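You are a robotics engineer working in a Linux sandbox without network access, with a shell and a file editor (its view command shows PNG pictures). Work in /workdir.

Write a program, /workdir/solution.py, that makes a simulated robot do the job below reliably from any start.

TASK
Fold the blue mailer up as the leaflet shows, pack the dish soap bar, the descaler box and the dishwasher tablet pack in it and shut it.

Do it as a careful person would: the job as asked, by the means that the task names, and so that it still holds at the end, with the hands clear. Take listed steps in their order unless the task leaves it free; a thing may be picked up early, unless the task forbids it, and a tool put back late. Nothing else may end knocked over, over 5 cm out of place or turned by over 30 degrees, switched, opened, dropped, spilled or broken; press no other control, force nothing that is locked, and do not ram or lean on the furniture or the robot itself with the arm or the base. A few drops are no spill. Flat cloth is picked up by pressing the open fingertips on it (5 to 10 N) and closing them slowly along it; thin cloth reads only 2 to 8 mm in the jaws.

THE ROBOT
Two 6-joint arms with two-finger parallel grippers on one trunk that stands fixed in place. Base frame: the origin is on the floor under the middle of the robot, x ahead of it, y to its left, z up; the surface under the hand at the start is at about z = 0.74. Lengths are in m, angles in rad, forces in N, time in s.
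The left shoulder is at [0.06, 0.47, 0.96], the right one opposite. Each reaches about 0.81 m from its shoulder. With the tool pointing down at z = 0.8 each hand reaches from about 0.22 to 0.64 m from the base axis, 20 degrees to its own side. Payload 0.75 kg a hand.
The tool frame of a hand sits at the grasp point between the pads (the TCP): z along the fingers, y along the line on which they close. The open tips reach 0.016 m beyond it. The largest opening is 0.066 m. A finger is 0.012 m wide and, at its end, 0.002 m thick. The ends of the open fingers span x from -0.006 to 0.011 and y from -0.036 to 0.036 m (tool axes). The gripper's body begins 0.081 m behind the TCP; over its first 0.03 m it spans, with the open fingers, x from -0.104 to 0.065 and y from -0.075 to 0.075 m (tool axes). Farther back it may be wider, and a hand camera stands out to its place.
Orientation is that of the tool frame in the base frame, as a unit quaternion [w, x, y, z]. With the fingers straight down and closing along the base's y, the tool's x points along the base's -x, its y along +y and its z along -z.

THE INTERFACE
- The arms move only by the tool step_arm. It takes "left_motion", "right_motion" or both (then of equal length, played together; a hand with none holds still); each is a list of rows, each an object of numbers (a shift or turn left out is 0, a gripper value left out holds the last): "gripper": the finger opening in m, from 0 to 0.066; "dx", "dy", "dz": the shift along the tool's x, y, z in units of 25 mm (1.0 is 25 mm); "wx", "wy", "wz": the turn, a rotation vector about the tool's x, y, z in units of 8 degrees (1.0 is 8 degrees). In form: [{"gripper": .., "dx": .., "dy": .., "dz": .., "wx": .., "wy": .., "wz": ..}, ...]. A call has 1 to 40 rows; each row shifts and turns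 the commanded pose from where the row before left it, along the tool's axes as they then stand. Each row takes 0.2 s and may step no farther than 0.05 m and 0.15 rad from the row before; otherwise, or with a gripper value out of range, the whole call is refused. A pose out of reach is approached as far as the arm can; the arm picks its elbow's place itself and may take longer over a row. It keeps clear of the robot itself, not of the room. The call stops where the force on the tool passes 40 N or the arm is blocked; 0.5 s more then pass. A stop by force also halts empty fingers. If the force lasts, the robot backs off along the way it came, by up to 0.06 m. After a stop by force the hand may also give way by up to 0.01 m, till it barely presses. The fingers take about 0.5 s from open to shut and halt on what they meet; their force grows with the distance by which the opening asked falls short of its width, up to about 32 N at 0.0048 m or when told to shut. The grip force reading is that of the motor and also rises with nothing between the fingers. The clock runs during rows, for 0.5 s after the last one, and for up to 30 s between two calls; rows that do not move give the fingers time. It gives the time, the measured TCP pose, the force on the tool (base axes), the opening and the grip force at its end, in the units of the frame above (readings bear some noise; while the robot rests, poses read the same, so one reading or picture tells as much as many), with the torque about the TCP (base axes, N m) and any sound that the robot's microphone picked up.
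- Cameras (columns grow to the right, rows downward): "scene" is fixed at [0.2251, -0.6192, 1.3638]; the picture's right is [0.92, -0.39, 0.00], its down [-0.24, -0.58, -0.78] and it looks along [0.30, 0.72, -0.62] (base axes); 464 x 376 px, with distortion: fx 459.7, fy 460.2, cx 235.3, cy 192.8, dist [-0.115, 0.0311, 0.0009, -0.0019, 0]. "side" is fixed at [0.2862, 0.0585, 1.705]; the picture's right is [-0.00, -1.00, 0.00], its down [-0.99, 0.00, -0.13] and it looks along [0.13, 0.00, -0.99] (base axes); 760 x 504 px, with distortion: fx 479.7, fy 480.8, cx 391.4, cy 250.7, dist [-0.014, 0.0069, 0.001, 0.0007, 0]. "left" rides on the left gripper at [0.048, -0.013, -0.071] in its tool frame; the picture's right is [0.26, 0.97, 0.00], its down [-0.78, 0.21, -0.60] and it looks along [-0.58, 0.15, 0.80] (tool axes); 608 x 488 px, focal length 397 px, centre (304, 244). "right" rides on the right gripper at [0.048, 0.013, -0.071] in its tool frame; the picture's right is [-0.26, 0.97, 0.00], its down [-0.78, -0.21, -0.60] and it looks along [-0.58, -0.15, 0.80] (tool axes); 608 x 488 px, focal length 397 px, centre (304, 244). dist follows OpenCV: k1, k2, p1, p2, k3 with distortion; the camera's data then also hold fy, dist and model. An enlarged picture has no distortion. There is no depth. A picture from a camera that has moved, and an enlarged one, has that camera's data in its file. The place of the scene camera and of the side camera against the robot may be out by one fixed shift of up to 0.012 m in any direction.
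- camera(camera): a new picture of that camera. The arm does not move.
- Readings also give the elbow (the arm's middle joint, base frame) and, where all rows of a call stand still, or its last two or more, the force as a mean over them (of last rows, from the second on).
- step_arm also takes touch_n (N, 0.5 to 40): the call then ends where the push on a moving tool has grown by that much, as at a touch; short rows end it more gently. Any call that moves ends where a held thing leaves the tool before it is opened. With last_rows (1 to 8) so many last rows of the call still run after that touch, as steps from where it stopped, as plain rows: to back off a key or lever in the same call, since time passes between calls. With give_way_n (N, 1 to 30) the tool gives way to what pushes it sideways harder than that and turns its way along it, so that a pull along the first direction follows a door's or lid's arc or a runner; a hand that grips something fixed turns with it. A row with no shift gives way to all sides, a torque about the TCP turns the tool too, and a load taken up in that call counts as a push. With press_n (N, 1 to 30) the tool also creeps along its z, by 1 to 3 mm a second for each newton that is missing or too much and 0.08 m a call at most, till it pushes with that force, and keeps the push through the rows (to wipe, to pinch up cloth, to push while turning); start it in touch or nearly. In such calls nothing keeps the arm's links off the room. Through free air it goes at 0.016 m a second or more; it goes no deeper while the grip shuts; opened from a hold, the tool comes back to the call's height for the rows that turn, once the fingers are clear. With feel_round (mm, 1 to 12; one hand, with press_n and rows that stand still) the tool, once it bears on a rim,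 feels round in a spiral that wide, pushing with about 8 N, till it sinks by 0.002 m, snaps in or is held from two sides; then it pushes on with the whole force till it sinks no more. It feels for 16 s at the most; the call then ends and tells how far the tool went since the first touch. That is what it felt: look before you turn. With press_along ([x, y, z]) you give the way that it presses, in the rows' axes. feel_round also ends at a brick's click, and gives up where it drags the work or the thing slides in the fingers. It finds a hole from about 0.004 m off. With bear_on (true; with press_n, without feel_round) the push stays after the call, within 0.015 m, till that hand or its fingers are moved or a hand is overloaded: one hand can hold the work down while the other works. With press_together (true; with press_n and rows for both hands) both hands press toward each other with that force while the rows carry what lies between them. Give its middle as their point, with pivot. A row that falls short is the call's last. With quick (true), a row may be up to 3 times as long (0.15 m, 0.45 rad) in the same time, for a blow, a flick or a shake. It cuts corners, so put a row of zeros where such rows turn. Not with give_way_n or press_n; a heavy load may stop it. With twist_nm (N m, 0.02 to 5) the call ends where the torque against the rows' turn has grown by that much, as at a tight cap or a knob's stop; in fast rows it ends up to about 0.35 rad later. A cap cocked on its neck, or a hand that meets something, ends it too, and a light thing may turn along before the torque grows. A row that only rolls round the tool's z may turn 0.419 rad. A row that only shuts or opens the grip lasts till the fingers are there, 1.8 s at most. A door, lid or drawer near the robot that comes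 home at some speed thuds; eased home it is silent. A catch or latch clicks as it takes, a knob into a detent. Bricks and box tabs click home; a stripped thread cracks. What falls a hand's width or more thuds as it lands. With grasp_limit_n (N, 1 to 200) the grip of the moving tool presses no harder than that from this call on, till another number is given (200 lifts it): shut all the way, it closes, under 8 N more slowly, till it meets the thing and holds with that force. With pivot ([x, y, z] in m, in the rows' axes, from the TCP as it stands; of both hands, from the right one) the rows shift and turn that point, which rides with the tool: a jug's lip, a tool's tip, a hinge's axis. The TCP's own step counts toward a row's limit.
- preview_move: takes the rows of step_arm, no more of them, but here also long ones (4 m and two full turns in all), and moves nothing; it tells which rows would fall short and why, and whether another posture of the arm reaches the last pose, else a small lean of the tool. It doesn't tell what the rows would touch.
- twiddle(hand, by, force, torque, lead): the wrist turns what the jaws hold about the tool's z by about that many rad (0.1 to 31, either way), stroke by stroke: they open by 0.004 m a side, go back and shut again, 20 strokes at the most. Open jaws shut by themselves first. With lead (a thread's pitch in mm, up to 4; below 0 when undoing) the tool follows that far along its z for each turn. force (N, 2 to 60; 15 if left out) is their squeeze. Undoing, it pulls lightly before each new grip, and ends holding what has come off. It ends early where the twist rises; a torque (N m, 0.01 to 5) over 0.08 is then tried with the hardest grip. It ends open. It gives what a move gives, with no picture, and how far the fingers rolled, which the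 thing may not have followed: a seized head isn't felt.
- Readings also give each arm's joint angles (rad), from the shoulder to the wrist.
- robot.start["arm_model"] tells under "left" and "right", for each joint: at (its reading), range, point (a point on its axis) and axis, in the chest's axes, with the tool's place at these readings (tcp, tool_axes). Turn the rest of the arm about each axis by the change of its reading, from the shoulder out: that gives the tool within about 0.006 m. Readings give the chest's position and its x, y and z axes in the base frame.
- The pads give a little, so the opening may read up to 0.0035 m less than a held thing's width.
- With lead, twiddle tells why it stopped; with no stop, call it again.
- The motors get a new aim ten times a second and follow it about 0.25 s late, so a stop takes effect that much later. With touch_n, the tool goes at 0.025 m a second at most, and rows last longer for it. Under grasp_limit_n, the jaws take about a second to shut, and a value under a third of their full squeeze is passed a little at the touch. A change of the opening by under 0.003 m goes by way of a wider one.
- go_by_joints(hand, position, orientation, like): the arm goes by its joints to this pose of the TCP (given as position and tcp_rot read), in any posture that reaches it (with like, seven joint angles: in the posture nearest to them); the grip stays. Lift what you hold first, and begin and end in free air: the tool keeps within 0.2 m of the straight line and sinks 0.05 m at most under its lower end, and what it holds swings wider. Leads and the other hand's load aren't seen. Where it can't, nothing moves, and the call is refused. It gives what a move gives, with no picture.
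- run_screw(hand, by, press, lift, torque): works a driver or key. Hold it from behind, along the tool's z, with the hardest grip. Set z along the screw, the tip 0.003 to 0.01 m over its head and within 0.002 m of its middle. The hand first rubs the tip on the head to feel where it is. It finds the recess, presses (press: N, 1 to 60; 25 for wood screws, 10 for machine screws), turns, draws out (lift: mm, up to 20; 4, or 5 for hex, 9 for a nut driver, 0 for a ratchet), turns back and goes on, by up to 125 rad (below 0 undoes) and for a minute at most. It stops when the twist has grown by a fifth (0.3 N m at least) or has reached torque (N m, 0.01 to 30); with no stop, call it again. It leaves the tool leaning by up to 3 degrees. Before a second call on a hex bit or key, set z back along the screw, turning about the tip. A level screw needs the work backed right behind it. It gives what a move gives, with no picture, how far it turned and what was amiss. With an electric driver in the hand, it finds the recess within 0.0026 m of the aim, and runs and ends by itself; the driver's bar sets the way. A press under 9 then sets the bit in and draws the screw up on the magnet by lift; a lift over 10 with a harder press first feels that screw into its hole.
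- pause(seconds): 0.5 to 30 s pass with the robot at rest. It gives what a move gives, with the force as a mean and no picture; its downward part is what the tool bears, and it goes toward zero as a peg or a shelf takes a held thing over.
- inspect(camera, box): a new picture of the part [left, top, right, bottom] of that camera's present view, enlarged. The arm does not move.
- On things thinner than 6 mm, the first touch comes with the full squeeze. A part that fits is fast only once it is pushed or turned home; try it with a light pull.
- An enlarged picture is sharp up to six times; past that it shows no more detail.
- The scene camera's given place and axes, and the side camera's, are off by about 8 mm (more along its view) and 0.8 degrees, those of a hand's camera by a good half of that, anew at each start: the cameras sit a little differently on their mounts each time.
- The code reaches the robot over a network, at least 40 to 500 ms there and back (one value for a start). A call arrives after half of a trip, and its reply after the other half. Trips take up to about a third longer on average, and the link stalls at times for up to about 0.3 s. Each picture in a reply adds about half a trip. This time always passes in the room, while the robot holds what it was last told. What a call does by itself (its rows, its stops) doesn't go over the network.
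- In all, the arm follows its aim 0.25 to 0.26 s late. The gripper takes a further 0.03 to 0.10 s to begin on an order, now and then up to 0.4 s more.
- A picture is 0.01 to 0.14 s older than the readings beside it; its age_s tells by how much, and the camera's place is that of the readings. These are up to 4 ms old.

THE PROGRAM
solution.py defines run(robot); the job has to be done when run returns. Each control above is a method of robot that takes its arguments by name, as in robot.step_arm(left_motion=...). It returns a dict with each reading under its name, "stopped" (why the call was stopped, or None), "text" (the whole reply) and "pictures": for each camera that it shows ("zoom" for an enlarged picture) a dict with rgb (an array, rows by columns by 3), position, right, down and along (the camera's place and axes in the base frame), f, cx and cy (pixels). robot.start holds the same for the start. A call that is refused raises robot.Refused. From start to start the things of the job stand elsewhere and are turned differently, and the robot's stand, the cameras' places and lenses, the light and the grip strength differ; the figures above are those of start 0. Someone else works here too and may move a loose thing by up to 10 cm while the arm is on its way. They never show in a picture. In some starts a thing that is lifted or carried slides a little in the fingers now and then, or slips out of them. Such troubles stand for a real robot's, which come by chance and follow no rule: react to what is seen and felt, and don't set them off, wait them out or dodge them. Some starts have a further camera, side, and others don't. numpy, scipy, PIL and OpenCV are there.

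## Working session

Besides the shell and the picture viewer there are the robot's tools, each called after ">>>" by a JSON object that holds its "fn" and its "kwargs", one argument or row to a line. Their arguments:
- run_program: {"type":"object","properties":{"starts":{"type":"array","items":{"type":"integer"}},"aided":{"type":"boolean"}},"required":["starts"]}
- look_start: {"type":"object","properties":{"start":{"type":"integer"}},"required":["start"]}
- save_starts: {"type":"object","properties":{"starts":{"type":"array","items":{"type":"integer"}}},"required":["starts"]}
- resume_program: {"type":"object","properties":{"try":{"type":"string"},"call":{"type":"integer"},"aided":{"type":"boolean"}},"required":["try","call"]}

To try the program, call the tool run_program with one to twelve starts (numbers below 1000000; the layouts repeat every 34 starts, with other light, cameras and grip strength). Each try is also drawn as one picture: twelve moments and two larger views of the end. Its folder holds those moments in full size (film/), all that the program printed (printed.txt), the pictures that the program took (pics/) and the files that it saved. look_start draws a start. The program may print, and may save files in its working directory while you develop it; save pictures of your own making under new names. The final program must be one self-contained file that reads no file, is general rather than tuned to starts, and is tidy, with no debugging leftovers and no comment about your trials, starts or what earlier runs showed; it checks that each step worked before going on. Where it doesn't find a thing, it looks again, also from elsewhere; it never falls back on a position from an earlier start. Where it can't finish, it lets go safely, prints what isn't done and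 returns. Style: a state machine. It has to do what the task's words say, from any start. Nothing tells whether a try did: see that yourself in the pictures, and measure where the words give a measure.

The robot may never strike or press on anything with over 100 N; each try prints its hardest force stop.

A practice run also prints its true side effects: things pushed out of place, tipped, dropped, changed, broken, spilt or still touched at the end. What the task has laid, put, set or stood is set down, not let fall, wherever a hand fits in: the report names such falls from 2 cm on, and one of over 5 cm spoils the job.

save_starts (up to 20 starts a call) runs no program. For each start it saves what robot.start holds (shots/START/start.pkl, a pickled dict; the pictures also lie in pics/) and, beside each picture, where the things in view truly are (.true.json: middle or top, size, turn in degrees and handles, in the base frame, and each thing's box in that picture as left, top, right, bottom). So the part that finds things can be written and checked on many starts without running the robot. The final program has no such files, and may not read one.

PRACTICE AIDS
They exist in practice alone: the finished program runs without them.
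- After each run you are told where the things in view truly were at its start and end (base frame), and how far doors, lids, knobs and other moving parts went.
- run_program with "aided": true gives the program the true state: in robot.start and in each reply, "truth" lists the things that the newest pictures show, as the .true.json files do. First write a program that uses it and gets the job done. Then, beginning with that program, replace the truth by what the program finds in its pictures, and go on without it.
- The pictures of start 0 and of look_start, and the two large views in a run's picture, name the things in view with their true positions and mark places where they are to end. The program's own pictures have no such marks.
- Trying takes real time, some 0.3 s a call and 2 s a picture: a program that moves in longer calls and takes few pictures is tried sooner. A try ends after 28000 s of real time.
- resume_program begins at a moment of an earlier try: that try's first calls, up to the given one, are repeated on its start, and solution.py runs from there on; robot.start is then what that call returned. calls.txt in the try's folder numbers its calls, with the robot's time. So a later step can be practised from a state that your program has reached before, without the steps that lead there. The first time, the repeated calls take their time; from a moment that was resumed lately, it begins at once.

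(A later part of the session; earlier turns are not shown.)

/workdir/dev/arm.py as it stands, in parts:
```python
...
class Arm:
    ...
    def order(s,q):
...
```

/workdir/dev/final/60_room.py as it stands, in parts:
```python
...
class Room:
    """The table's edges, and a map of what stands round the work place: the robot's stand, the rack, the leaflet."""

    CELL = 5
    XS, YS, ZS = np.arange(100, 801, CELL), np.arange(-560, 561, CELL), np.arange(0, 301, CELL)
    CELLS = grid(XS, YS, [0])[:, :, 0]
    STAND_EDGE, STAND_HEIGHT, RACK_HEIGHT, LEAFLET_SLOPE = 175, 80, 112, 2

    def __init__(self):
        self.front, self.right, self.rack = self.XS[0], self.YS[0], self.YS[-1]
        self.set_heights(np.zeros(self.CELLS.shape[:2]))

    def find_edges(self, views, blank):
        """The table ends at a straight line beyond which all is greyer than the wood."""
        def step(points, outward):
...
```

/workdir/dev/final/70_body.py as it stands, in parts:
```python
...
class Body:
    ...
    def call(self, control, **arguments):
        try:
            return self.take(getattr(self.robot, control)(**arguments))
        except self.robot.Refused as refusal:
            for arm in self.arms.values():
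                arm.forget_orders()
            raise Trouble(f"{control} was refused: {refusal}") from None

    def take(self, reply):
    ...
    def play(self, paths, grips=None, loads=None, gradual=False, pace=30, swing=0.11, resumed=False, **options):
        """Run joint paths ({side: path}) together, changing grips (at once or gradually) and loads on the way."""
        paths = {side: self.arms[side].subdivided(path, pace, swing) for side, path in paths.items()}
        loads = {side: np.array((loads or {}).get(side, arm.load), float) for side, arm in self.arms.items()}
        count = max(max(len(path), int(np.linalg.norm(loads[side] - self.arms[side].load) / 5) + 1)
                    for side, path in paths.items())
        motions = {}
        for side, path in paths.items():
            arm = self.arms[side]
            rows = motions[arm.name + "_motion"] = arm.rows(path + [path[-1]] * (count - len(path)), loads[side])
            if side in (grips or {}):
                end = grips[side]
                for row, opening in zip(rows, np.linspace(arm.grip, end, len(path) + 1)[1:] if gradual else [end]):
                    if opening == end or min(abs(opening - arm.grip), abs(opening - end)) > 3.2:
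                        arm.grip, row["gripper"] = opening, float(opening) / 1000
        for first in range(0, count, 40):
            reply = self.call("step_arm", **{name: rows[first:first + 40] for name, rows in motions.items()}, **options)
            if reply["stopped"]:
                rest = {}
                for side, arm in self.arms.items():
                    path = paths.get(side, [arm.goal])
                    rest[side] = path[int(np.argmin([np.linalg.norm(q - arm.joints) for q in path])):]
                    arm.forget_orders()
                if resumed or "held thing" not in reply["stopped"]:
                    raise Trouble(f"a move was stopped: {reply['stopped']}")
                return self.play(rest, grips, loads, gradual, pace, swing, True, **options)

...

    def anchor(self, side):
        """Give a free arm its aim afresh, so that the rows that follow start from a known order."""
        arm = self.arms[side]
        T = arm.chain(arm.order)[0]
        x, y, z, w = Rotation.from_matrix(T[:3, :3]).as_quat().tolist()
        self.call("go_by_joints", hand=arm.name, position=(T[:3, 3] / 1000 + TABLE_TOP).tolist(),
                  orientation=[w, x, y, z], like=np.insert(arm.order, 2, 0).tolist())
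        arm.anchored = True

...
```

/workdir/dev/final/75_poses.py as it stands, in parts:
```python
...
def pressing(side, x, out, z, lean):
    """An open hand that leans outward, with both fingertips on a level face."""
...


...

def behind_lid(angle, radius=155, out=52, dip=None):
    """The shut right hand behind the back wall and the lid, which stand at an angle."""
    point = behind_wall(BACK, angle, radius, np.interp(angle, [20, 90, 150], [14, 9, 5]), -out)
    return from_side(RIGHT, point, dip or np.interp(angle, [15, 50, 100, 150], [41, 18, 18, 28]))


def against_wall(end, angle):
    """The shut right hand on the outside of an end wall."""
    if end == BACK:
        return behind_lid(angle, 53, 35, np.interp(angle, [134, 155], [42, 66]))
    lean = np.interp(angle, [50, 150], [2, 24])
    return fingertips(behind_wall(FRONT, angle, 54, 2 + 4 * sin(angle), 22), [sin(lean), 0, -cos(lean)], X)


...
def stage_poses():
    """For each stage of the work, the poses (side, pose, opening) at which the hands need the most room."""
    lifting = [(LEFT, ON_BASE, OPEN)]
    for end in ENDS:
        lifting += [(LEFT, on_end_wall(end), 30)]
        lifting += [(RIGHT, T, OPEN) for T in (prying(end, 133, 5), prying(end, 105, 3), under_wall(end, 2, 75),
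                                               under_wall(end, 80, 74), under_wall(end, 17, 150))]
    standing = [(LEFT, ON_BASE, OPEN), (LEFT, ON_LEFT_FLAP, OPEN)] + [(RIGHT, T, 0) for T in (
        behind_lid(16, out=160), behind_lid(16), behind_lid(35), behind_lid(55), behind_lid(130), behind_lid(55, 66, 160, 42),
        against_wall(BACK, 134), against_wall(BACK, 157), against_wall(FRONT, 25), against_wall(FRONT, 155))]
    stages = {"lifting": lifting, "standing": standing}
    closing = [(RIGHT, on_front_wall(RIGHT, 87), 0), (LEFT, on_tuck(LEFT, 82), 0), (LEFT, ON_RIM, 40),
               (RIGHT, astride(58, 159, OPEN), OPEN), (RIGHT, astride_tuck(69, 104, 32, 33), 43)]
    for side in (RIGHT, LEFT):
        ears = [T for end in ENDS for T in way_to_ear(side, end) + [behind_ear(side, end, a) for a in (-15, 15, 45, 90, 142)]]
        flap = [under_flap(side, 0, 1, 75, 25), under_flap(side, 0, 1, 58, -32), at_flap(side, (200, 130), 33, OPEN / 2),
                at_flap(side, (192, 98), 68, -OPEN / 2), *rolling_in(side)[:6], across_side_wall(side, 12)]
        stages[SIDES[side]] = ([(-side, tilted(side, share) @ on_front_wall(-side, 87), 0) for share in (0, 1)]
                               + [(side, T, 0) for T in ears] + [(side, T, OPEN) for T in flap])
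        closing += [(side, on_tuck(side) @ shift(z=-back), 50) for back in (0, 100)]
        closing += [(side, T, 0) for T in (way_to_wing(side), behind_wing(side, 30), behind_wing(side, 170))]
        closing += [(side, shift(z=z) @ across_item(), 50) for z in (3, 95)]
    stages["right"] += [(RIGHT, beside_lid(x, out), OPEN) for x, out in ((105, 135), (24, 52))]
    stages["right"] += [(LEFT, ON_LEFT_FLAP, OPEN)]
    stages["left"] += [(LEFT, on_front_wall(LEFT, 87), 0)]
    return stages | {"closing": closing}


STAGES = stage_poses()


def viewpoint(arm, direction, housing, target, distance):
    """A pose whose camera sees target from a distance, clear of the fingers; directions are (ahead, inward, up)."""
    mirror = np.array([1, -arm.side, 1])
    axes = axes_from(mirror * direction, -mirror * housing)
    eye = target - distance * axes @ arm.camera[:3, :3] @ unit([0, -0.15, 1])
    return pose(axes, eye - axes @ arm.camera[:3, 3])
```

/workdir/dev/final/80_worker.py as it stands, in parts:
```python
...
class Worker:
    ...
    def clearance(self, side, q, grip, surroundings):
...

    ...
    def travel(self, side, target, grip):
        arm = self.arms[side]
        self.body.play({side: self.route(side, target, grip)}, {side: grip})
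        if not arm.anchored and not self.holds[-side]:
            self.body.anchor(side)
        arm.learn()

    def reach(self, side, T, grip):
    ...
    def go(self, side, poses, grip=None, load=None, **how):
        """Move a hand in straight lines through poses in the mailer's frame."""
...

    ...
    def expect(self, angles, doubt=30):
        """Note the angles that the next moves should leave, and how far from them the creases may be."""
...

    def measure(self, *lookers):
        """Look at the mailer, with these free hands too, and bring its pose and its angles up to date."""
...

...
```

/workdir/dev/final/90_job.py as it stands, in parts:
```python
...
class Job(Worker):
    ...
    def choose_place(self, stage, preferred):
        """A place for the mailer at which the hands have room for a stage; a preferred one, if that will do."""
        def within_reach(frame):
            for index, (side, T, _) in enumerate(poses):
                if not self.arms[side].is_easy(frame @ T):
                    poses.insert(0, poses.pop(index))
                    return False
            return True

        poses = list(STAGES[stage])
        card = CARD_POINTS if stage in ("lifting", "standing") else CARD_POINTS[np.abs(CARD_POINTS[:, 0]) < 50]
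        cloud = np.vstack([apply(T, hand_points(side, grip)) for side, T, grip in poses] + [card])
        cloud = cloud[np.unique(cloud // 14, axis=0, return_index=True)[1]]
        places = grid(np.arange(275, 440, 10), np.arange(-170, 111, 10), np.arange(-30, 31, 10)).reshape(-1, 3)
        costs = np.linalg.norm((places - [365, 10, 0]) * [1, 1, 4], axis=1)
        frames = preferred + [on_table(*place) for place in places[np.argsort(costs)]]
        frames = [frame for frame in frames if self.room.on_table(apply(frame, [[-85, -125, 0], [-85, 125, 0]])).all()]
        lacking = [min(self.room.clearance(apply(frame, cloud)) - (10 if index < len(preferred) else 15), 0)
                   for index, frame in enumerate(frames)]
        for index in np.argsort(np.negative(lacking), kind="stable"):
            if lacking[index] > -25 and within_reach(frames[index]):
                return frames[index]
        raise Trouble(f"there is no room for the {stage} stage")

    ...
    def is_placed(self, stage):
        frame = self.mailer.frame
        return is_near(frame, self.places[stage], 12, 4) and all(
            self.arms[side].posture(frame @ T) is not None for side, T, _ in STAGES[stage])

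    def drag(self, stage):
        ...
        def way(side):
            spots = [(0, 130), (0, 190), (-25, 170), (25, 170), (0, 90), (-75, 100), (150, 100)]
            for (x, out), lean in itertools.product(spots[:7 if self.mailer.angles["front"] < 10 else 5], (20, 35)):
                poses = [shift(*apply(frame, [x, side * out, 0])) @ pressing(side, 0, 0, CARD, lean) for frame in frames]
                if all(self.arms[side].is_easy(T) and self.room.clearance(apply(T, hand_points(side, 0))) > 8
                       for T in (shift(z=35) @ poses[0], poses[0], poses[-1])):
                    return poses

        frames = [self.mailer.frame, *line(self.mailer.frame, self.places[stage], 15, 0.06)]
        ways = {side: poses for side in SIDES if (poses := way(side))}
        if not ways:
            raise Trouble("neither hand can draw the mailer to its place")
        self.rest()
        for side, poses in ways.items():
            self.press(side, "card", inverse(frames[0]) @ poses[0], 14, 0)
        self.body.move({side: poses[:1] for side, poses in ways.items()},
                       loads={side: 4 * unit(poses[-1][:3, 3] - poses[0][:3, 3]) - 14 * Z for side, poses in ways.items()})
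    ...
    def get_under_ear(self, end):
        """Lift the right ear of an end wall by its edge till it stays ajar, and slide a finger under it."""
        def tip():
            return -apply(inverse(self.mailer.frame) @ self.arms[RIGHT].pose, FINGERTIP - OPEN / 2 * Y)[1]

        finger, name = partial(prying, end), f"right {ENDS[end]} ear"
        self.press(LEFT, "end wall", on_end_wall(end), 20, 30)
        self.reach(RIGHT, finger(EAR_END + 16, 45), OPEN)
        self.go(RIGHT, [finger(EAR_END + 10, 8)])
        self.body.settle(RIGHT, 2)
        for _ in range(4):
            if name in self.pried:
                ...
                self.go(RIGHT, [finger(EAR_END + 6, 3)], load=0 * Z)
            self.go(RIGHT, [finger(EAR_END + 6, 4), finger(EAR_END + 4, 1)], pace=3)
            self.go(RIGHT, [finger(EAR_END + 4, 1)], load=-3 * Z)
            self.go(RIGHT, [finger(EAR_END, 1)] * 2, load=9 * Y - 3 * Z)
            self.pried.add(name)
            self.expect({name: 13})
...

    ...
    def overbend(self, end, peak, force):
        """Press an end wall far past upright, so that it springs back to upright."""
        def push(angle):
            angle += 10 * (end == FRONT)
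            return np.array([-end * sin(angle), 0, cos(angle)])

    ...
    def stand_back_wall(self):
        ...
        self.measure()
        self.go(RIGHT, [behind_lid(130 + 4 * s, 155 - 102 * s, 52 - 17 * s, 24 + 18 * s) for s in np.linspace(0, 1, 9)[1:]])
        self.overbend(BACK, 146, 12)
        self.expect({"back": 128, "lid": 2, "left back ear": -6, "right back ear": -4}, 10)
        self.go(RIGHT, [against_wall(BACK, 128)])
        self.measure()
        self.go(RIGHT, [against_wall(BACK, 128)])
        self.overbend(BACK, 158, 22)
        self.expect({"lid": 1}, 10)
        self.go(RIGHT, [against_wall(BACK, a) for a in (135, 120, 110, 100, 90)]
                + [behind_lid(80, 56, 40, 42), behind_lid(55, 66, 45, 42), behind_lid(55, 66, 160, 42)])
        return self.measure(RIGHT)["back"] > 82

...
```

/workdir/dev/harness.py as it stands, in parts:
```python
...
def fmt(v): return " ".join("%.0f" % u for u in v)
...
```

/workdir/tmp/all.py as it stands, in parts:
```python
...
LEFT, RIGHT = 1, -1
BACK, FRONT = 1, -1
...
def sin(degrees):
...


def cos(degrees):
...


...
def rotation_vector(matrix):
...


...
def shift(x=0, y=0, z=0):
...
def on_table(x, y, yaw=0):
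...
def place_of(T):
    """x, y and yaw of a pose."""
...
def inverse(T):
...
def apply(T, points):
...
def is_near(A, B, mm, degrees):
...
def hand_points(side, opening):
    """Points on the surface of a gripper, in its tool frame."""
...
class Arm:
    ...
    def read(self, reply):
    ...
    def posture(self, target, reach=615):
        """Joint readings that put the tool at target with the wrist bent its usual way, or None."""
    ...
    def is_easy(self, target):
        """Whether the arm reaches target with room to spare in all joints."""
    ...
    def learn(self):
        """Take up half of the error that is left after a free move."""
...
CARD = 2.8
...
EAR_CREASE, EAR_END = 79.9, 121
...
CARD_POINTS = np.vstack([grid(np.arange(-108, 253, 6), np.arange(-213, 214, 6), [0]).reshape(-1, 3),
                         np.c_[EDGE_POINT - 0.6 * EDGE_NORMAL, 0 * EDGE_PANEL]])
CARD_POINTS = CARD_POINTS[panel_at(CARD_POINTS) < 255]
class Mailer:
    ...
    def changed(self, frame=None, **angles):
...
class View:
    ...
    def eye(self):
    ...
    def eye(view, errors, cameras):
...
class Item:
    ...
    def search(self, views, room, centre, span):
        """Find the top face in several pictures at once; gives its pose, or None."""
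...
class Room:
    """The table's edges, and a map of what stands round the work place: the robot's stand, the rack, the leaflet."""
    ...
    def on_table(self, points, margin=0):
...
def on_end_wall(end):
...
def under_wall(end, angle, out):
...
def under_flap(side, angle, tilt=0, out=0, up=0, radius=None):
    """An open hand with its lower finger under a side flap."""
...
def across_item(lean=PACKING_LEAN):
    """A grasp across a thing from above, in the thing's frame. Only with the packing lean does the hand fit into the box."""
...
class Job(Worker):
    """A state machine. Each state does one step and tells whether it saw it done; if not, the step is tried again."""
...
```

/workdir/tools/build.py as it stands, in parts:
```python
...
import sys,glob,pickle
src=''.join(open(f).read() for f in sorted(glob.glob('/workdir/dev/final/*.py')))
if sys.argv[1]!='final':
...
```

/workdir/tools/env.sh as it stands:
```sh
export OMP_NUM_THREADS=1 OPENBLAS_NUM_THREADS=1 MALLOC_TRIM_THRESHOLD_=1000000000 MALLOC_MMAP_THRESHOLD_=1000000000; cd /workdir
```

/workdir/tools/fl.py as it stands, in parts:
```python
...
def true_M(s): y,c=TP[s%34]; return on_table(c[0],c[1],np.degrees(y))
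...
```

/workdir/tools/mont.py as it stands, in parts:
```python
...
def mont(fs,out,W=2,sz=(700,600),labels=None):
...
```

```bash
cd /workdir; . tools/env.sh; python3 - <<'E'
import re
def sub(f,a,b,n=1):
    p='dev/final/'+f; s=open(p).read(); assert s.count(a)>=1,(f,a); open(p,'w').write(s.replace(a,b) if n==0 else s.replace(a,b,n))
sub('60_room.py','STAND_EDGE, STAND_HEIGHT, RACK_HEIGHT, LEAFLET_SLOPE = 175, 80, 112, 2','STAND_EDGE, STAND_HEIGHT, RACK_HEIGHT, LEAFLET_SLOPE = 185, 92, 112, 2')
sub('75_poses.py','''def behind_lid(angle, radius=155, out=52, dip=None):''','''def behind_lid(angle, radius=155, out=52, dip=None, veer=0):''')
sub('75_poses.py','''[41, 18, 18, 28]))''','''[41, 18, 18, 28]), veer=veer)''')
sub('75_poses.py','''        return behind_lid(angle, 53, 35, np.interp(angle, [134, 155], [42, 66]))''','''        return behind_lid(angle, 53, -45, np.interp(angle, [134, 155], [50, 66]), -20)''')
sub('75_poses.py','behind_lid(55, 66, 160, 42),','behind_lid(40, 85, 160, 42),')
sub('90_job.py','''            angle += 10 * (end == FRONT)
            return np.array([-end * sin(angle), 0, cos(angle)])''','''            return np.array([-end * sin(angle + 10), 0, cos(angle + 10)])''')
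sub('90_job.py','''        self.go(RIGHT, [behind_lid(130 + 4 * s, 155 - 102 * s, 52 - 17 * s, 24 + 18 * s) for s in np.linspace(0, 1, 9)[1:]])
        self.overbend(BACK, 146, 12)
        self.expect({"back": 128, "lid": 2, "left back ear": -6, "right back ear": -4}, 10)
        self.go(RIGHT, [against_wall(BACK, 128)])
        self.measure()
        self.go(RIGHT, [against_wall(BACK, 128)])
        self.overbend(BACK, 158, 22)
        self.expect({"lid": 1}, 10)
        self.go(RIGHT, [against_wall(BACK, a) for a in (135, 120, 110, 100, 90)]
                + [behind_lid(80, 56, 40, 42), behind_lid(55, 66, 45, 42), behind_lid(55, 66, 160, 42)])
''','''        self.go(RIGHT, [behind_lid(130 + 4 * s, 155 - 102 * s, 52 - 97 * s ** 2, 24 + 26 * s, -20 * s)
                        for s in np.linspace(0, 1, 9)[1:]])
        self.overbend(BACK, 156, 21)
        self.expect({"lid": 1}, 10)
        self.go(RIGHT, [against_wall(BACK, a) for a in (135, 120, 105)]
                + [behind_lid(80, 56, -25, 46, -20), behind_lid(40, 85, 45, 42, -10), behind_lid(40, 85, 160, 42)])
''')
sub('90_job.py','''            self.go(RIGHT, [finger(EAR_END + 6, 4), finger(EAR_END + 4, 1)], pace=3)
            self.go(RIGHT, [finger(EAR_END + 4, 1)], load=-3 * Z)
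            self.go(RIGHT, [finger(EAR_END, 1)] * 2, load=9 * Y - 3 * Z)
''','''            self.go(RIGHT, [finger(EAR_END + 6, 4), finger(EAR_END + 4, 1.5)], pace=3)
            self.go(RIGHT, [finger(EAR_END, 1)], pace=1, load=4 * Y - 1 * Z)
            self.go(RIGHT, [finger(EAR_END, 1)] * 4, load=8.5 * Y - 3 * Z)
''')
# travel: anchoring
sub('80_worker.py','''        if not arm.anchored and not self.holds[-side]:
            self.body.anchor(side)
        arm.learn()
''','''        self.body.true_up(side, may_anchor=not self.holds[-side])
''')
sub('70_body.py','''    def anchor(self, side):''','''    def true_up(self, side, may_anchor):
        """After a free move, take up the error that is left: as the arm's own, or as one of its order."""
        arm = self.arms[side]
        arm.anchored &= is_near(arm.pose, arm.aim, 9, 2.5)
        if arm.anchored:
            arm.learn()
        elif may_anchor:
            self.anchor(side)
            arm.learn()
        else:
            arm.order = arm.order + arm.joints - arm.goal
            self.play({side: [arm.goal]})

    def anchor(self, side):''')
sub('70_body.py','''            if reply["stopped"]:
                rest = {}''','''            for arm in self.arms.values():
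                arm.anchored &= f"{arm.name} hand out of reach" not in reply["text"]
            if reply["stopped"]:
                rest = {}''')
sub('90_job.py','''        frame = self.mailer.frame
        return is_near(frame, self.places[stage], 12, 4) and all(
            self.arms[side].posture(frame @ T) is not None for side, T, _ in STAGES[stage])
''','''        frame, place = self.mailer.frame, self.places[stage]
        room, best = (self.room.clearance(apply(T, stage_points(stage))) for T in (frame, place))
        return (is_near(frame, place, 12, 4) and room > min(best, 10) - 8
                and all(self.arms[side].posture(frame @ T) is not None for side, T, _ in STAGES[stage]))
''')
sub('90_job.py','''        poses = list(STAGES[stage])
        card = CARD_POINTS if stage in ("lifting", "standing") else CARD_POINTS[np.abs(CARD_POINTS[:, 0]) < 50]
        cloud = np.vstack([apply(T, hand_points(side, grip)) for side, T, grip in poses] + [card])
        cloud = cloud[np.unique(cloud // 14, axis=0, return_index=True)[1]]
''','''        poses, cloud = list(STAGES[stage]), stage_points(stage)
''')
sub('75_poses.py','''STAGES = stage_poses()

''','''STAGES = stage_poses()


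def stage_points(stage):
    """Points on the hands and on the card, throughout a stage."""
    card = CARD_POINTS if stage in ("lifting", "standing") else CARD_POINTS[np.abs(CARD_POINTS[:, 0]) < 50]
    points = np.vstack([apply(T, hand_points(side, grip)) for side, T, grip in STAGES[stage]] + [card])
    return points[np.unique(points // 14, axis=0, return_index=True)[1]]

''')
sub('90_job.py','''            for (x, out), lean in itertools.product(spots[:7 if self.mailer.angles["front"] < 10 else 5], (20, 35)):
                poses = [shift(*apply(frame, [x, side * out, 0])) @ pressing(side, 0, 0, CARD, lean) for frame in frames]
                if all(self.arms[side].is_easy(T) and self.room.clearance(apply(T, hand_points(side, 0))) > 8
                       for T in (shift(z=35) @ poses[0], poses[0], poses[-1])):
                    return poses

''','''            for (x, out), lean in itertools.product(spots[:7 if self.mailer.angles["front"] < 10 else 5], (20, 35)):
                poses = [shift(*apply(frame, [x, side * out, 0])) @ pressing(side, 0, 0, CARD, lean) for frame in frames]
                if all(is_clear(side, T, frame) for T, frame
                       in ((shift(z=35) @ poses[0], frames[0]), (poses[0], frames[0]), (poses[-1], frames[-1]))):
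                    return poses

        def is_clear(side, T, frame):
            hand = apply(T, hand_points(side, 0))
            return (self.arms[side].is_easy(T) and self.room.clearance(hand) > 5
                    and raised.query(apply(inverse(frame), hand), distance_upper_bound=20)[0].min() > 12)

        card = self.mailer.changed(np.eye(4)).points()
        raised = cKDTree(card[card[:, 2] > 10])
''')
E
cat tools/mock.py | head -60; cat tools/build.py
```

```text
"""mock.py START... : dry run of the Job with perfect vision; prints troubles and near misses"""
exec(open('/workdir/tools/fl.py').read())
import traceback, collections
VERB=os.environ.get('V')
class Mock:
    class Refused(Exception): pass
    def __init__(s,n): s.start=start(n); s.r={k:v for k,v in s.start.items()}; s.r['stopped']=None; s.t=0; s.n=0; s.pics=0; s.notes={}
    def note(s,kind,v):
        w=[f.name for f in traceback.extract_stack() if f.name in vars(Job) or f.name in('look','survey_views')]; k=(s.job.state,w[-1],kind)
        s.notes[k]=min(s.notes.get(k,999),round(v))
    def step_arm(s,**kw):
        j=s.job; s.n+=1; n=max(len(v) for k,v in kw.items() if k.endswith('motion')); s.t+=0.8+0.2*n; G={}
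        for side,a in j.arms.items():
            rows=kw.get(a.name+'_motion',[]); G[side]=[]
            for row in rows:
                d=np.array([row.get(k,0) for k in ('dx','dy','dz')])*25; w=np.array([row.get(k,0) for k in ('wx','wy','wz')])*np.radians(8)
                assert np.linalg.norm(d)<=50 and np.linalg.norm(w)<=0.15,(d,w)
                q=TR[side].pop(0)
                if 'gripper' in row: assert 0<=row['gripper']<=.066; s.r[a.name+'_opening']=row['gripper']
                G[side].append((q,s.r[a.name+'_opening']*1000))
                if abs(q[4])<0.22: s.note('q5',np.degrees(q[4]))
            if rows:
                T=a.chain(q)[0]; x,y,z,w=Rotation.from_matrix(T[:3,:3]).as_quat(); s.r.update({a.name+'_position':T[:3,3]/1000+TABLE_TOP,a.name+'_tcp_rot':[w,x,y,z],a.name+'_joint angles':np.insert(q,2,0)})
            else: G[side]=[(a.joints,a.opening)]*n
        its=[i.points() for i in j.items if i.frame is not None and not i.packed]; tree=cKDTree(np.vstack(its)) if its else None
        for i in range(0,n):
            P={k:j.arms[k].shape(G[k][i][0],max(G[k][i][1],j.arms[k].grip if len(j.arms[k].held) else 0)) for k in G}
            g=cKDTree(P[1]).query(P[-1],distance_upper_bound=30)[0].min()
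            if g<12: s.note('arms',g)
            for k in G:
                if SIDES[k]+'_motion' not in kw: continue
                c=j.room.clearance(P[k])
                if c<8:
                    p=P[k][np.argmin([j.room.clearance(p[None]) for p in P[k]])]; s.note('plate' if p[0]<200 else 'rack' if p[1]>j.room.rack-30 else 'leaflet',c)
                if P[k][:,2].min()<-2: s.note('low',P[k][:,2].min())
                if tree and not any(f.name in('pick_up','set_down','draw_in') for f in traceback.extract_stack()):
                    g=tree.query(P[k],distance_upper_bound=30)[0].min()
                    if g<6: s.note('item',g)
        r=dict(s.r)
        for side,a in j.arms.items():
            if r[a.name+'_opening']==0:
                r[a.name+'_opening']=0.002
                for it in j.items:
                    if j.holds[side] is it or it.frame is not None and not it.packed and np.linalg.norm(it.frame[:3,3]-1000*(r[a.name+'_position']-TABLE_TOP))<30: r[a.name+'_opening']=it.size[1]/1000
        if kw.get('grasp_limit_n')==10: r['heard']='click'
        return r
    def go_by_joints(s,**k): s.t+=1.5; return dict(s.r)
    def pause(s,seconds): s.t+=seconds; return dict(s.r)
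TR={1:[],-1:[]}; _o=Arm.rows
def rows(a,path,load): TR[a.side]+=list(path); return _o(a,path,load)
Arm.rows=rows
def nopic(b,*a,**k): b.robot.pics+=1; b.robot.t+=.5
Body.hand_view=Body.fixed_view=nopic
class Dry(Job):
    def survey(s):
        s.survey_views(); n=s.n; views=[View(p,k) for k,p in start(n)['pictures'].items() if k in('side','scene')]; frame=true_M(n); T=truth(n)
        s.room.find_edges(views,frame)
        for it in s.items: t=T[it.name]; it.frame=on_table(t['centre'][0]*1000,t['centre'][1]*1000,t['yaw'])
        s.mailer=Mailer(frame); s.room.set_heights(ROOMS[n%34]['heights']); s.room.rack=ROOMS[n%34]['rack']; s.room.front=ROOMS[n%34]['front']; s.room.right=ROOMS[n%34]['right']; s.choose_places(); return True
    def calibrate_on(s,views,frame,least): s.ncal=len(views); return frame
"""build.py final | build.py dev/override.py [RUN START MARK_INDEX_OR_NAME]"""
import sys,glob,pickle
src=''.join(open(f).read() for f in sorted(glob.glob('/workdir/dev/final/*.py')))
if sys.argv[1]!='final':
    src+=open('/workdir/dev/harness.py').read(); R=None
    if len(sys.argv)>2:
        d=glob.glob(f'/workdir/runs/{int(sys.argv[2]):03d}_start{sys.argv[3]}')[0]; M=pickle.load(open(d+'/marks.pkl','rb')); k=sys.argv[4]
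        R=[m for m in M if m[1]==int(k)][-1] if k.isdigit() else [m for m in M if m[0]==k][0]
        if len(sys.argv)>5: R=(sys.argv[5],)+R[1:]
        print('resume',d.split('/')[-1],'call',R[1],R[0],len(R[2]))
    src+=f'RESUME={R!r}\n'+''.join(open(f).read() for f in sys.argv[1].split(','))
compile(src,'s','exec'); open('/workdir/solution.py','w').write(src)
```

```bash
cd /workdir; . tools/env.sh; sed -i "s/s.r\['stopped'\]=None;/s.r['stopped']=None; s.r['text']='';/" tools/mock.py; sed -n 60,90p tools/mock.py; (time python3 tools/mock.py 0 6 22 1 3 > tmp/m1.txt 2>&1) & python3 tools/mock.py 7 10 23 28 12 > tmp/m2.txt 2>&1; wait; cut -c1-330 tmp/m1.txt tmp/m2.txt
```

```text
    def calibrate_on(s,views,frame,least): s.ncal=len(views); return frame
    def track(s,views): return s.mailer
    def sight_item(s,side,item): return True
    def step(s,state):
        t=s.body.robot.t; c=time.process_time(); ok=Job.step(s,state)
        if VERB: print('  ',state,ok,'%ds cpu %.1f'%(s.body.robot.t-t,time.process_time()-c))
        if not ok: s.tries=s.TRIES-1
        return ok
    def give_up(s): print('   GAVE UP at',s.state)
    def recover(s): pass
    def set_down(s,side,item,lean,frame,h):
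        if h<70: print('   park',s.state[:8],lean,item.name[:8],SIDES[side],place_of(frame).round())
        Job.set_down(s,side,item,lean,frame,h)
    def draw_in(s,item):
        a=place_of(item.frame); Job.draw_in(s,item); print('   draw',item.name[:8],a.round(),place_of(item.frame).round())
ROOMS=pickle.load(open('/workdir/tmp/rooms.pkl','rb'))
if __name__=='__main__':
  for n in map(int,sys.argv[1:]):
    m=Mock(n); j=m.job=Dry(m); j.n=n; TR[1].clear(); TR[-1].clear(); c=time.process_time(); R=ROOMS[n%34]
    print('start',n,place_of(true_M(n)).round(),'front',R['front'],'right',R['right'],'rack',R['rack'])
    try: j.run()
    except Exception: print(traceback.format_exc()[-900:])
    print('   ',*[np.int32(place_of(p).round()) for p in j.places.values()],'cal',getattr(j,'ncal',0),'calls',m.n,'pics',m.pics,'t %d cpu %d'%(m.t,time.process_time()-c))
    for k,v in m.notes.items(): print('    ',*k,v)
    sys.stdout.flush()
start 0 [348. -39.  19.] front 240 right -395 rack 350.0
   park lay the  15 descaler left [585. 270.  30.]
   park lay the  15 dishwash right [ 510. -285.    0.]
   park lay the  15 dish soa left [390. 285.  30.]
    [375 -10   0] [375 -10   0] [365   0   0] [365   0   0] [375  10   0] cal 29 calls 381 pics 187 t 1073 cpu 25
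start 6 [365. -29. -37.] front 235 right -390 rack 350.0
   park lay the  15 descaler left [495. 285.  60.]
   park lay the  15 dish soa left [345. 285.   0.]
    [375 -10   0] [375 -10   0] [365  10 -10] [365  10   0] [375  10   0] cal 28 calls 389 pics 191 t 1097 cpu 26
start 22 [305.  25.  -1.] front 185 right -345 rack 405.0
   park lay the  15 descaler left [525. 285.   0.]
   park lay the  15 dishwash right [ 510. -285.    0.]
    [375 -10   0] [375 -10   0] [355   0   0] [355   0   0] [375  10   0] cal 31 calls 372 pics 189 t 1055 cpu 26
start 1 [297.  82. -28.] front 190 right -285 rack 435.0
survey the table: there is no room for the lifting stage
   GAVE UP at survey the table
    [375 -10   0] [375 -10   0] [ 345 -110  -10] cal 0 calls 13 pics 13 t 50 cpu 4
start 3 [ 325. -175.   12.] front 195 right -495 rack 245.0
   park lay the  15 descaler left [255. 180. 150.]
   park lay the  15 dishwash right [ 525. -345.   30.]
   park lay the  0 dish soa left [495. 135.  30.]
   park lift the 15 dish soa left [600. 150.   0.]
    [ 405 -110   10] [335 -70   0] [365 -30   0] [365 -30   0] [415 -30 -10] cal 25 calls 393 pics 187 t 1110 cpu 29
     fold the right ears in hold rack 2
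     fold the right ears in look rack 8
     raise the left wall raise_side q5 8
     fold the left wing fold_wing rack 8
     fold the left wing look rack 8
start 7 [ 298. -124.   -1.] front 200 right -495 rack 255.0
   park lay the  15 descaler left [600. 180.  30.]
   park lay the  15 dishwash right [ 465. -360.    0.]
   park lay the  35 dish soa left [495. 150.   0.]
   park lift the 15 dish soa left [ 255.  195. -180.]
    [ 405 -100   10] [335 -60   0] [365 -20   0] [365 -20   0] [415 -20 -10] cal 27 calls 398 pics 189 t 1130 cpu 43
     fold the right ears in hold rack 2
     fold the right ears in look rack 8
     raise the left wall raise_side q5 9
     fold the left wing fold_wing rack 8
start 10 [258.  16. -10.] front 175 right -350 rack 395.0
survey the table: there is no room for the lifting stage
   GAVE UP at survey the table
    [375 -10   0] [375 -10   0] [315 -20 -20] cal 0 calls 14 pics 14 t 52 cpu 5
start 23 [284. -29. -17.] front 195 right -340 rack 400.0
   park lay the  15 descaler left [405. 270.   0.]
   park lay the  15 dishwash right [ 540. -285.    0.]
    [ 365 -100    0] [365  10   0] [345 -80 -20] [ 345 -100    0] [375  10   0] cal 31 calls 400 pics 198 t 1133 cpu 26
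     lift the front wall get_under_ear plate 8
     lift the front wall lift_wall plate 2
     fold the left ears in fold_ears plate 8
start 28 [ 416. -161.   -2.] front 240 right -490 rack 245.0
   park lay the  15 descaler left [300. 270.  60.]
   park lay the  15 dish soa left [585. 165.  30.]
   park fold the 15 dish soa left [285. -60. -90.]
   draw dish soa [285. -60. -90.] [285.  20. -90.]
   park set the  15 dish soa left [345.  75.   0.]
   draw dish soa [345.  75.   0.] [380.  95.   0.]
    [375 -90   0] [355 -60   0] [375 -90   0] [365  10   0] [415 -30 -10] cal 26 calls 449 pics 202 t 1254 cpu 39
     fold the left wing fold_wing rack 2
     fold the left wing look rack 2
start 12 [270. -37.  -1.] front 190 right -440 rack 300.0
   park lay the  15 dishwash right [ 540. -285.    0.]
   park lay the  15 dish soa left [585. 210.  30.]
   draw descaler [278. 285.  27.] [298. 250.  27.]
   park pack the -25 descaler left [300. 240. -90.]
    [375 -80   0] [355 -30  10] [345  10 -10] [375  50  10] [375  10   0] cal 23 calls 407 pics 190 t 1136 cpu 23
     lay the blank straight drag plate 8
     pack the descaler box pick_up plate 8
     pack the descaler box set_down rack -8
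real	2m4.353s
user	1m51.913s
sys	0m9.108s
```

```bash
cd /workdir; . tools/env.sh; python3 - <<'E'
exec(open('/workdir/tools/fl.py').read())
R=pickle.load(open('tmp/rooms.pkl','rb'))
for n in range(34):
    h=R[n]['heights']; m=(h>0)&(Room.YS[None]<R[n]['rack']-20)
    i,j=np.nonzero(m)
    print(n,place_of(true_M(n)).round(),'front',R[n]['front'],'right',R[n]['right'],'rack',R[n]['rack'],'leaf x',Room.XS[i.min()] if len(i) else None,'y',(Room.YS[j[i<i.min()+8].min()],Room.YS[j[i<i.min()+8].max()]) if len(i) else None)
mont(['shots/1/pics/000_side.png','shots/10/pics/000_side.png'],'tmp/a.png',2,(760,504))
E
```

```text
0 [348. -39.  19.] front 240 right -395 rack 350.0 leaf x 680 y (np.int64(-225), np.int64(195))
1 [297.  82. -28.] front 190 right -285 rack 435.0 leaf x 560 y (np.int64(-70), np.int64(410))
2 [390.  39. -33.] front 180 right -295 rack 455.0 leaf x 645 y (np.int64(-65), np.int64(320))
3 [ 325. -175.   12.] front 195 right -495 rack 245.0 leaf x 670 y (np.int64(-345), np.int64(75))
4 [358. -42.   9.] front 195 right -400 rack 375.0 leaf x 620 y (np.int64(-235), np.int64(0))
5 [ 447. -143.  -35.] front 290 right -445 rack 295.0 leaf x 730 y (np.int64(-415), np.int64(15))
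6 [365. -29. -37.] front 235 right -390 rack 350.0 leaf x 630 y (np.int64(-345), np.int64(-55))
7 [ 298. -124.   -1.] front 200 right -495 rack 255.0 leaf x 700 y (np.int64(-365), np.int64(50))
8 [353. -85.  -5.] front 240 right -445 rack 260.0 leaf x 535 y (np.int64(-295), np.int64(-235))
9 [381. -39. -36.] front 235 right -455 rack 295.0 leaf x 680 y (np.int64(-275), np.int64(110))
10 [258.  16. -10.] front 175 right -350 rack 395.0 leaf x 550 y (np.int64(-255), np.int64(170))
11 [ 354. -131.  -15.] front 250 right -445 rack 300.0 leaf x 565 y (np.int64(215), np.int64(275))
12 [270. -37.  -1.] front 190 right -440 rack 300.0 leaf x 625 y (np.int64(-415), np.int64(15))
13 [274. -19.  -6.] front 195 right -405 rack 340.0 leaf x 615 y (np.int64(-345), np.int64(-110))
14 [394. -69. -10.] front 180 right -405 rack 325.0 leaf x 205 y (np.int64(240), np.int64(300))
15 [347. -48. -39.] front 190 right -390 rack 340.0 leaf x 645 y (np.int64(-305), np.int64(130))
16 [308.  38.   4.] front 200 right -300 rack 450.0 leaf x 645 y (np.int64(-95), np.int64(300))
17 [ 331. -111.   16.] front 240 right -440 rack 300.0 leaf x 620 y (np.int64(50), np.int64(210))
18 [320. -56.  20.] front 165 right -395 rack 290.0 leaf x 650 y (np.int64(-260), np.int64(90))
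19 [318.  87.  -0.] front 240 right -300 rack 460.0 leaf x 665 y (np.int64(-110), np.int64(290))
20 [372.  11.  -2.] front 165 right -450 rack 300.0 leaf x 670 y (np.int64(-235), np.int64(20))
21 [367.   8. -28.] front 240 right -345 rack 395.0 leaf x 700 y (np.int64(-305), np.int64(125))
22 [305.  25.  -1.] front 185 right -345 rack 405.0 leaf x 590 y (np.int64(15), np.int64(285))
23 [284. -29. -17.] front 195 right -340 rack 400.0 leaf x 505 y (np.int64(135), np.int64(305))
24 [392.  61. -20.] front 255 right -350 rack 370.0 leaf x 705 y (np.int64(-25), np.int64(280))
25 [411. 124.   4.] front 195 right -300 rack 450.0 leaf x 210 y (np.int64(390), np.int64(425))
26 [299. -33. -13.] front 185 right -400 rack 280.0 leaf x 645 y (np.int64(-105), np.int64(75))
27 [402. -60. -21.] front 280 right -390 rack 355.0 leaf x 295 y (np.int64(315), np.int64(330))
28 [ 416. -161.   -2.] front 240 right -490 rack 245.0 leaf x 705 y (np.int64(-450), np.int64(-25))
29 [372. -28.   0.] front 160 right -400 rack 350.0 leaf x 670 y (np.int64(-285), np.int64(-15))
30 [360. -86.  17.] front 175 right -450 rack 265.0 leaf x 670 y (np.int64(-95), np.int64(195))
31 [397.  31.  -9.] front 290 right -395 rack 560.0 leaf x 725 y (np.int64(-135), np.int64(235))
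32 [349. -10. -30.] front 180 right -395 rack 350.0 leaf x 605 y (np.int64(-160), np.int64(115))
33 [398. -27.  34.] front 240 right -390 rack 350.0 leaf x 645 y (np.int64(-155), np.int64(245))
```

View /workdir/tmp/a.png

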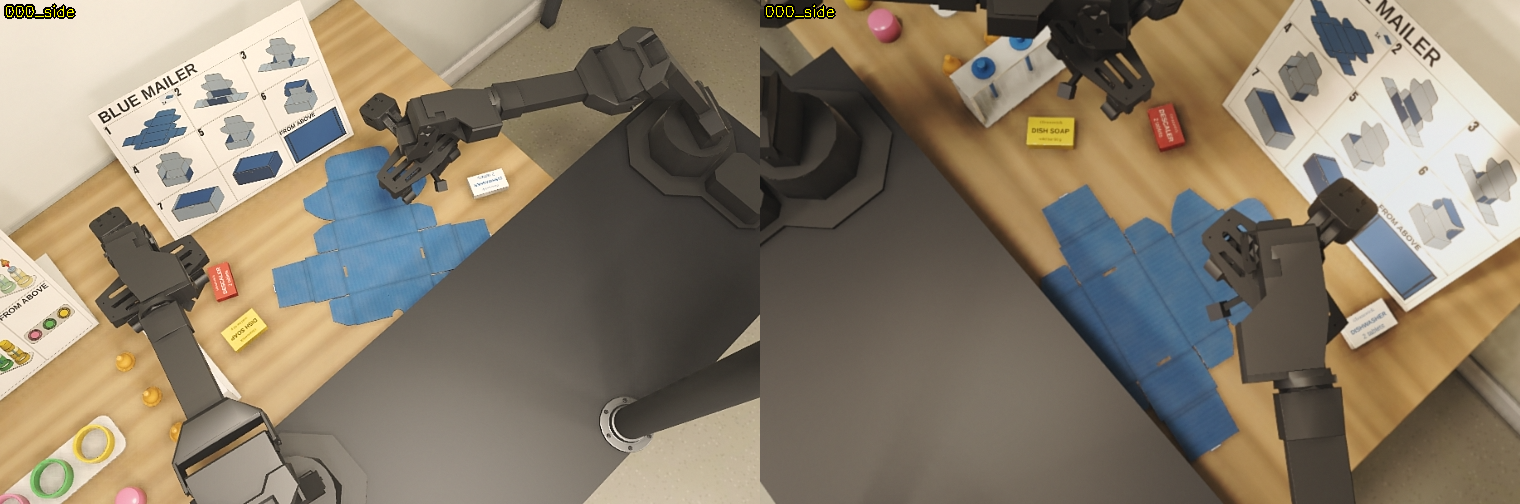

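```bash
cd /workdir; . tools/env.sh; cat > dev/t2.py <<'E'
def run(robot):
    j=Job(robot)
    def row(A,B):
        s=inverse(A)@B; return dict(zip(("dx","dy","dz","wx","wy","wz"),np.r_[s[:3,3]/25,np.degrees(rotation_vector(s[:3,:3]))/8].tolist()))
    for name,side,T,grip in (("under",RIGHT,under_wall(FRONT,2,75),66),("hold",LEFT,on_end_wall(FRONT),30),("dragR",RIGHT,pressing(RIGHT,0,130,CARD,20),0),("dragL35",LEFT,pressing(LEFT,0,130,CARD,35),0),("flap",RIGHT,under_flap(RIGHT,0,1,0,-32),66),("flapL",LEFT,under_flap(LEFT,0,1,0,-32),66),("frontw",RIGHT,against_wall(FRONT,154),0),("item",RIGHT,shift(y=-150)@across_item(),50)):
        arm=j.arms[side]
        for yaw in (0,20):
            F=lambda x:on_table(x,-20,yaw)@T
            x0=400
            while apply(F(x0),hand_points(side,grip))[:,0].min()>215: x0-=5
            poses=[arm.read_pose,shift(z=150)@F(x0),F(x0)]+[F(x0-4*i) for i in range(1,30)]
            r=robot.preview_move(**{arm.name+"_motion":[row(a,b) for a,b in zip(poses,poses[1:])]})
            import re
            t=r["text"]; m=re.search(r"rows? (\d+)",t); k=int(m.group(1)) if m else None
            if k and k>2:
                P=apply(poses[k-1],hand_points(side,grip)); d=np.hypot(np.maximum(P[:,0]-175,0),np.maximum(P[:,2]-80,0)); p=P[d.argmin()]
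                print(name,yaw,"last ok x",x0-4*(k-3),"dist",round(d.min()),fmt(p),"tool",fmt(hand_points(side,grip)[d.argmin()]), t[:150] if name=="under" else "")
            else: print(name,yaw,t[:200])
E
python3 tools/build.py dev/t2.py
```

```text
(no output)
```

>>> {"fn": "run_program", "kwargs": {
  "starts": [1],
  "aided": true
}}

```text
start 1: the program ran to its end; ended at 6 s after 16 calls; force stops 0; side effects: none; picture: runs/070_start1/film.png
truly, at the start (base frame, m): blue mailer middle [0.297, 0.082, 0.741], turned -118.0 degrees; dish soap bar middle [0.368, 0.366, 0.749], turned 89.0 degrees; blue mailer inside top [0.3, 0.081, 0.743], turned -118.0 degrees; descaler box middle [0.473, 0.339, 0.748], turned -22.0 degrees; dishwasher tablet pack middle [0.28, -0.183, 0.748], turned 65.0 degrees; vent tube middle [0.392, 0.475, 0.8], turned -90.0 degrees; vent tube middle [0.322, 0.475, 0.8], turned -90.0 degrees; vent tube middle [0.462, 0.475, 0.8], turned -90.0 degrees; blue mailer right outer wall middle [0.243, -0.019, 0.741], turned to -0.0 degrees (shut 90.0, open 0.0); blue mailer right back ear middle [0.317, -0.041, 0.741], turned to 0.0 degrees (shut 90.0, open 0.0); blue mailer right wall top middle [0.227, -0.05, 0.741], turned to -0.0 degrees (shut 90.0, open 0.0); blue mailer back wall middle [0.365, 0.046, 0.741], turned to -0.0 degrees (shut 90.0, open 0.0); blue mailer right front ear middle [0.184, 0.029, 0.741], turned to -0.0 degrees (shut 90.0, open 0.0); blue mailer right inner wall middle [0.211, -0.08, 0.741], turned to -0.0 degrees (shut 90.0, open 0.0); blue mailer right lid wing middle [0.387, -0.072, 0.741], turned to 0.0 degrees (shut 90.0, open 0.0); blue mailer front wall middle [0.229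, 0.118, 0.741], turned to 0.0 degrees (shut 90.0, open 0.0)
truly, at the end (base frame, m): blue mailer middle [0.297, 0.082, 0.741], turned -118.0 degrees; dish soap bar middle [0.368, 0.366, 0.749], turned 89.0 degrees; blue mailer inside top [0.3, 0.081, 0.743], turned -118.0 degrees; descaler box middle [0.473, 0.339, 0.748], turned -22.0 degrees; dishwasher tablet pack middle [0.28, -0.183, 0.748], turned 65.0 degrees; vent tube middle [0.392, 0.475, 0.8], turned -90.0 degrees; vent tube middle [0.322, 0.475, 0.8], turned -90.0 degrees; vent tube middle [0.462, 0.475, 0.8], turned -90.0 degrees; blue mailer right outer wall middle [0.243, -0.019, 0.741], turned to -0.0 degrees (shut 90.0, open 0.0); blue mailer right back ear middle [0.317, -0.041, 0.741], turned to 0.0 degrees (shut 90.0, open 0.0); blue mailer right wall top middle [0.227, -0.05, 0.741], turned to -0.0 degrees (shut 90.0, open 0.0); blue mailer back wall middle [0.365, 0.046, 0.741], turned to -0.0 degrees (shut 90.0, open 0.0); blue mailer right front ear middle [0.184, 0.029, 0.741], turned to -0.0 degrees (shut 90.0, open 0.0); blue mailer right inner wall middle [0.211, -0.08, 0.741], turned to -0.0 degrees (shut 90.0, open 0.0); blue mailer right lid wing middle [0.387, -0.072, 0.741], turned to 0.0 degrees (shut 90.0, open 0.0); blue mailer front wall middle [0.229, 0.118, 0.741], turned to 0.0 degrees (shut 90.0, open 0.0)
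truly, parts that move: blue mailer right outer wall turns from 90 (shut) to 0 (open) degrees: -0 at the start, -0 to -0 on the way, -0 at the end; blue mailer right back ear turns from 90 (shut) to 0 (open) degrees: 0 at the start, 0 to 0 on the way, 0 at the end; blue mailer right wall top turns from 90 (shut) to 0 (open) degrees: -0 at the start, -0 to -0 on the way, -0 at the end; blue mailer back wall turns from 90 (shut) to 0 (open) degrees: -0 at the start, -0 to -0 on the way, -0 at the end; blue mailer right front ear turns from 90 (shut) to 0 (open) degrees: -0 at the start, -0 to -0 on the way, -0 at the end; blue mailer right inner wall turns from 90 (shut) to 0 (open) degrees: -0 at the start, -0 to -0 on the way, -0 at the end; blue mailer right lid wing turns from 90 (shut) to 0 (open) degrees: 0 at the start, 0 to 0 on the way, 0 at the end; blue mailer front wall turns from 90 (shut) to 0 (open) degrees: 0 at the start, 0 to 0 on the way, 0 at the end
under 0 last ok x 326 dist 0 169 -144 75 tool 65 1 -65 right hand would fall short: row 14, 15, 16, 17, 18, 19, 20, 21, 22, 23, 24, 25, 26, 27, 28, 29, 30, 31 (row 14: the arm would meet the robot's body; 
under 20 last ok x 272 dist 0 167 -191 75 tool 65 1 -65 right hand would fall short: row 15, 16, 17, 18, 19, 20, 21, 22, 23, 24, 25, 26, 27, 28, 29, 30, 31 (row 15: the arm would meet the robot's body; shor
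hold 0 left hand would fall short: row 1, 2, 12, 13, 14, 15, 16, 17, 18, 19, 20, 21, 22, 23, 24, 25, 26, 27, 28, 29, 30, 31 (row 1: the arm would meet the other arm; short by 0.057 m and 0.227 rad; no clear 
hold 20 left hand would fall short: row 1, 2, 3, 4, 5, 6, 7, 8, 9, 10, 11, 12, 13, 14, 15, 16, 17, 18, 19, 20, 21, 22, 23, 24, 25, 26, 27, 28, 29, 30, 31 (row 1: the arm would meet the other arm; short by 0.0
dragR 0 last ok x 250 dist 12 175 -194 92 tool 15 75 -81 
dragR 20 last ok x 187 dist 12 176 -209 92 tool 15 75 -81 
dragL35 0 last ok x 246 dist 0 171 175 79 tool 15 -75 -81 
dragL35 20 last ok x 311 dist 0 174 138 79 tool 15 -75 -81 
flap 0 right hand would fall short: row 1, 2, 3, 4, 5, 6, 7, 8, 9, 10, 11, 12, 13, 14, 15, 16, 17, 18, 19, 20, 21, 22, 23, 24, 25, 26, 27, 28, 29, 30, 31 (row 1: the arm can't take that pose from this postur
flap 20 every row is in reach
flapL 0 left hand would fall short: row 1, 2, 3, 4, 5, 6, 7, 8, 9, 10, 11, 12, 13, 14, 15, 16, 17, 18, 19, 20, 21, 22, 23, 24, 25, 26, 27, 28, 29, 30, 31 (row 1: joint 6 at its end (1 is at the shoulder); sho
flapL 20 last ok x 324 dist 0 174 224 78 tool -25 -75 -91 
frontw 0 last ok x 303 dist 0 166 24 75 tool -104 -22 -83 
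frontw 20 right hand would fall short: row 1, 2, 3, 4, 5, 6, 7, 8, 9, 10, 11, 12, 13, 14, 15, 16, 17, 18, 19, 20, 21, 22, 23, 24, 25, 26, 27, 28, 29, 30, 31 (row 1: joint 6 at its end (1 is at the shoulder); sh
item 0 last ok x 312 dist 8 183 -148 73 tool -104 -22 -83 
item 20 right hand would fall short: row 1, 2, 3, 4, 5, 6, 7, 8, 9, 10, 11, 12, 13, 14, 15, 16, 17, 18, 19, 20, 21, 22, 23, 24, 25, 26, 27, 28, 29, 30, 31 (row 1: joint 6 at its end (1 is at the shoulder); sh
```

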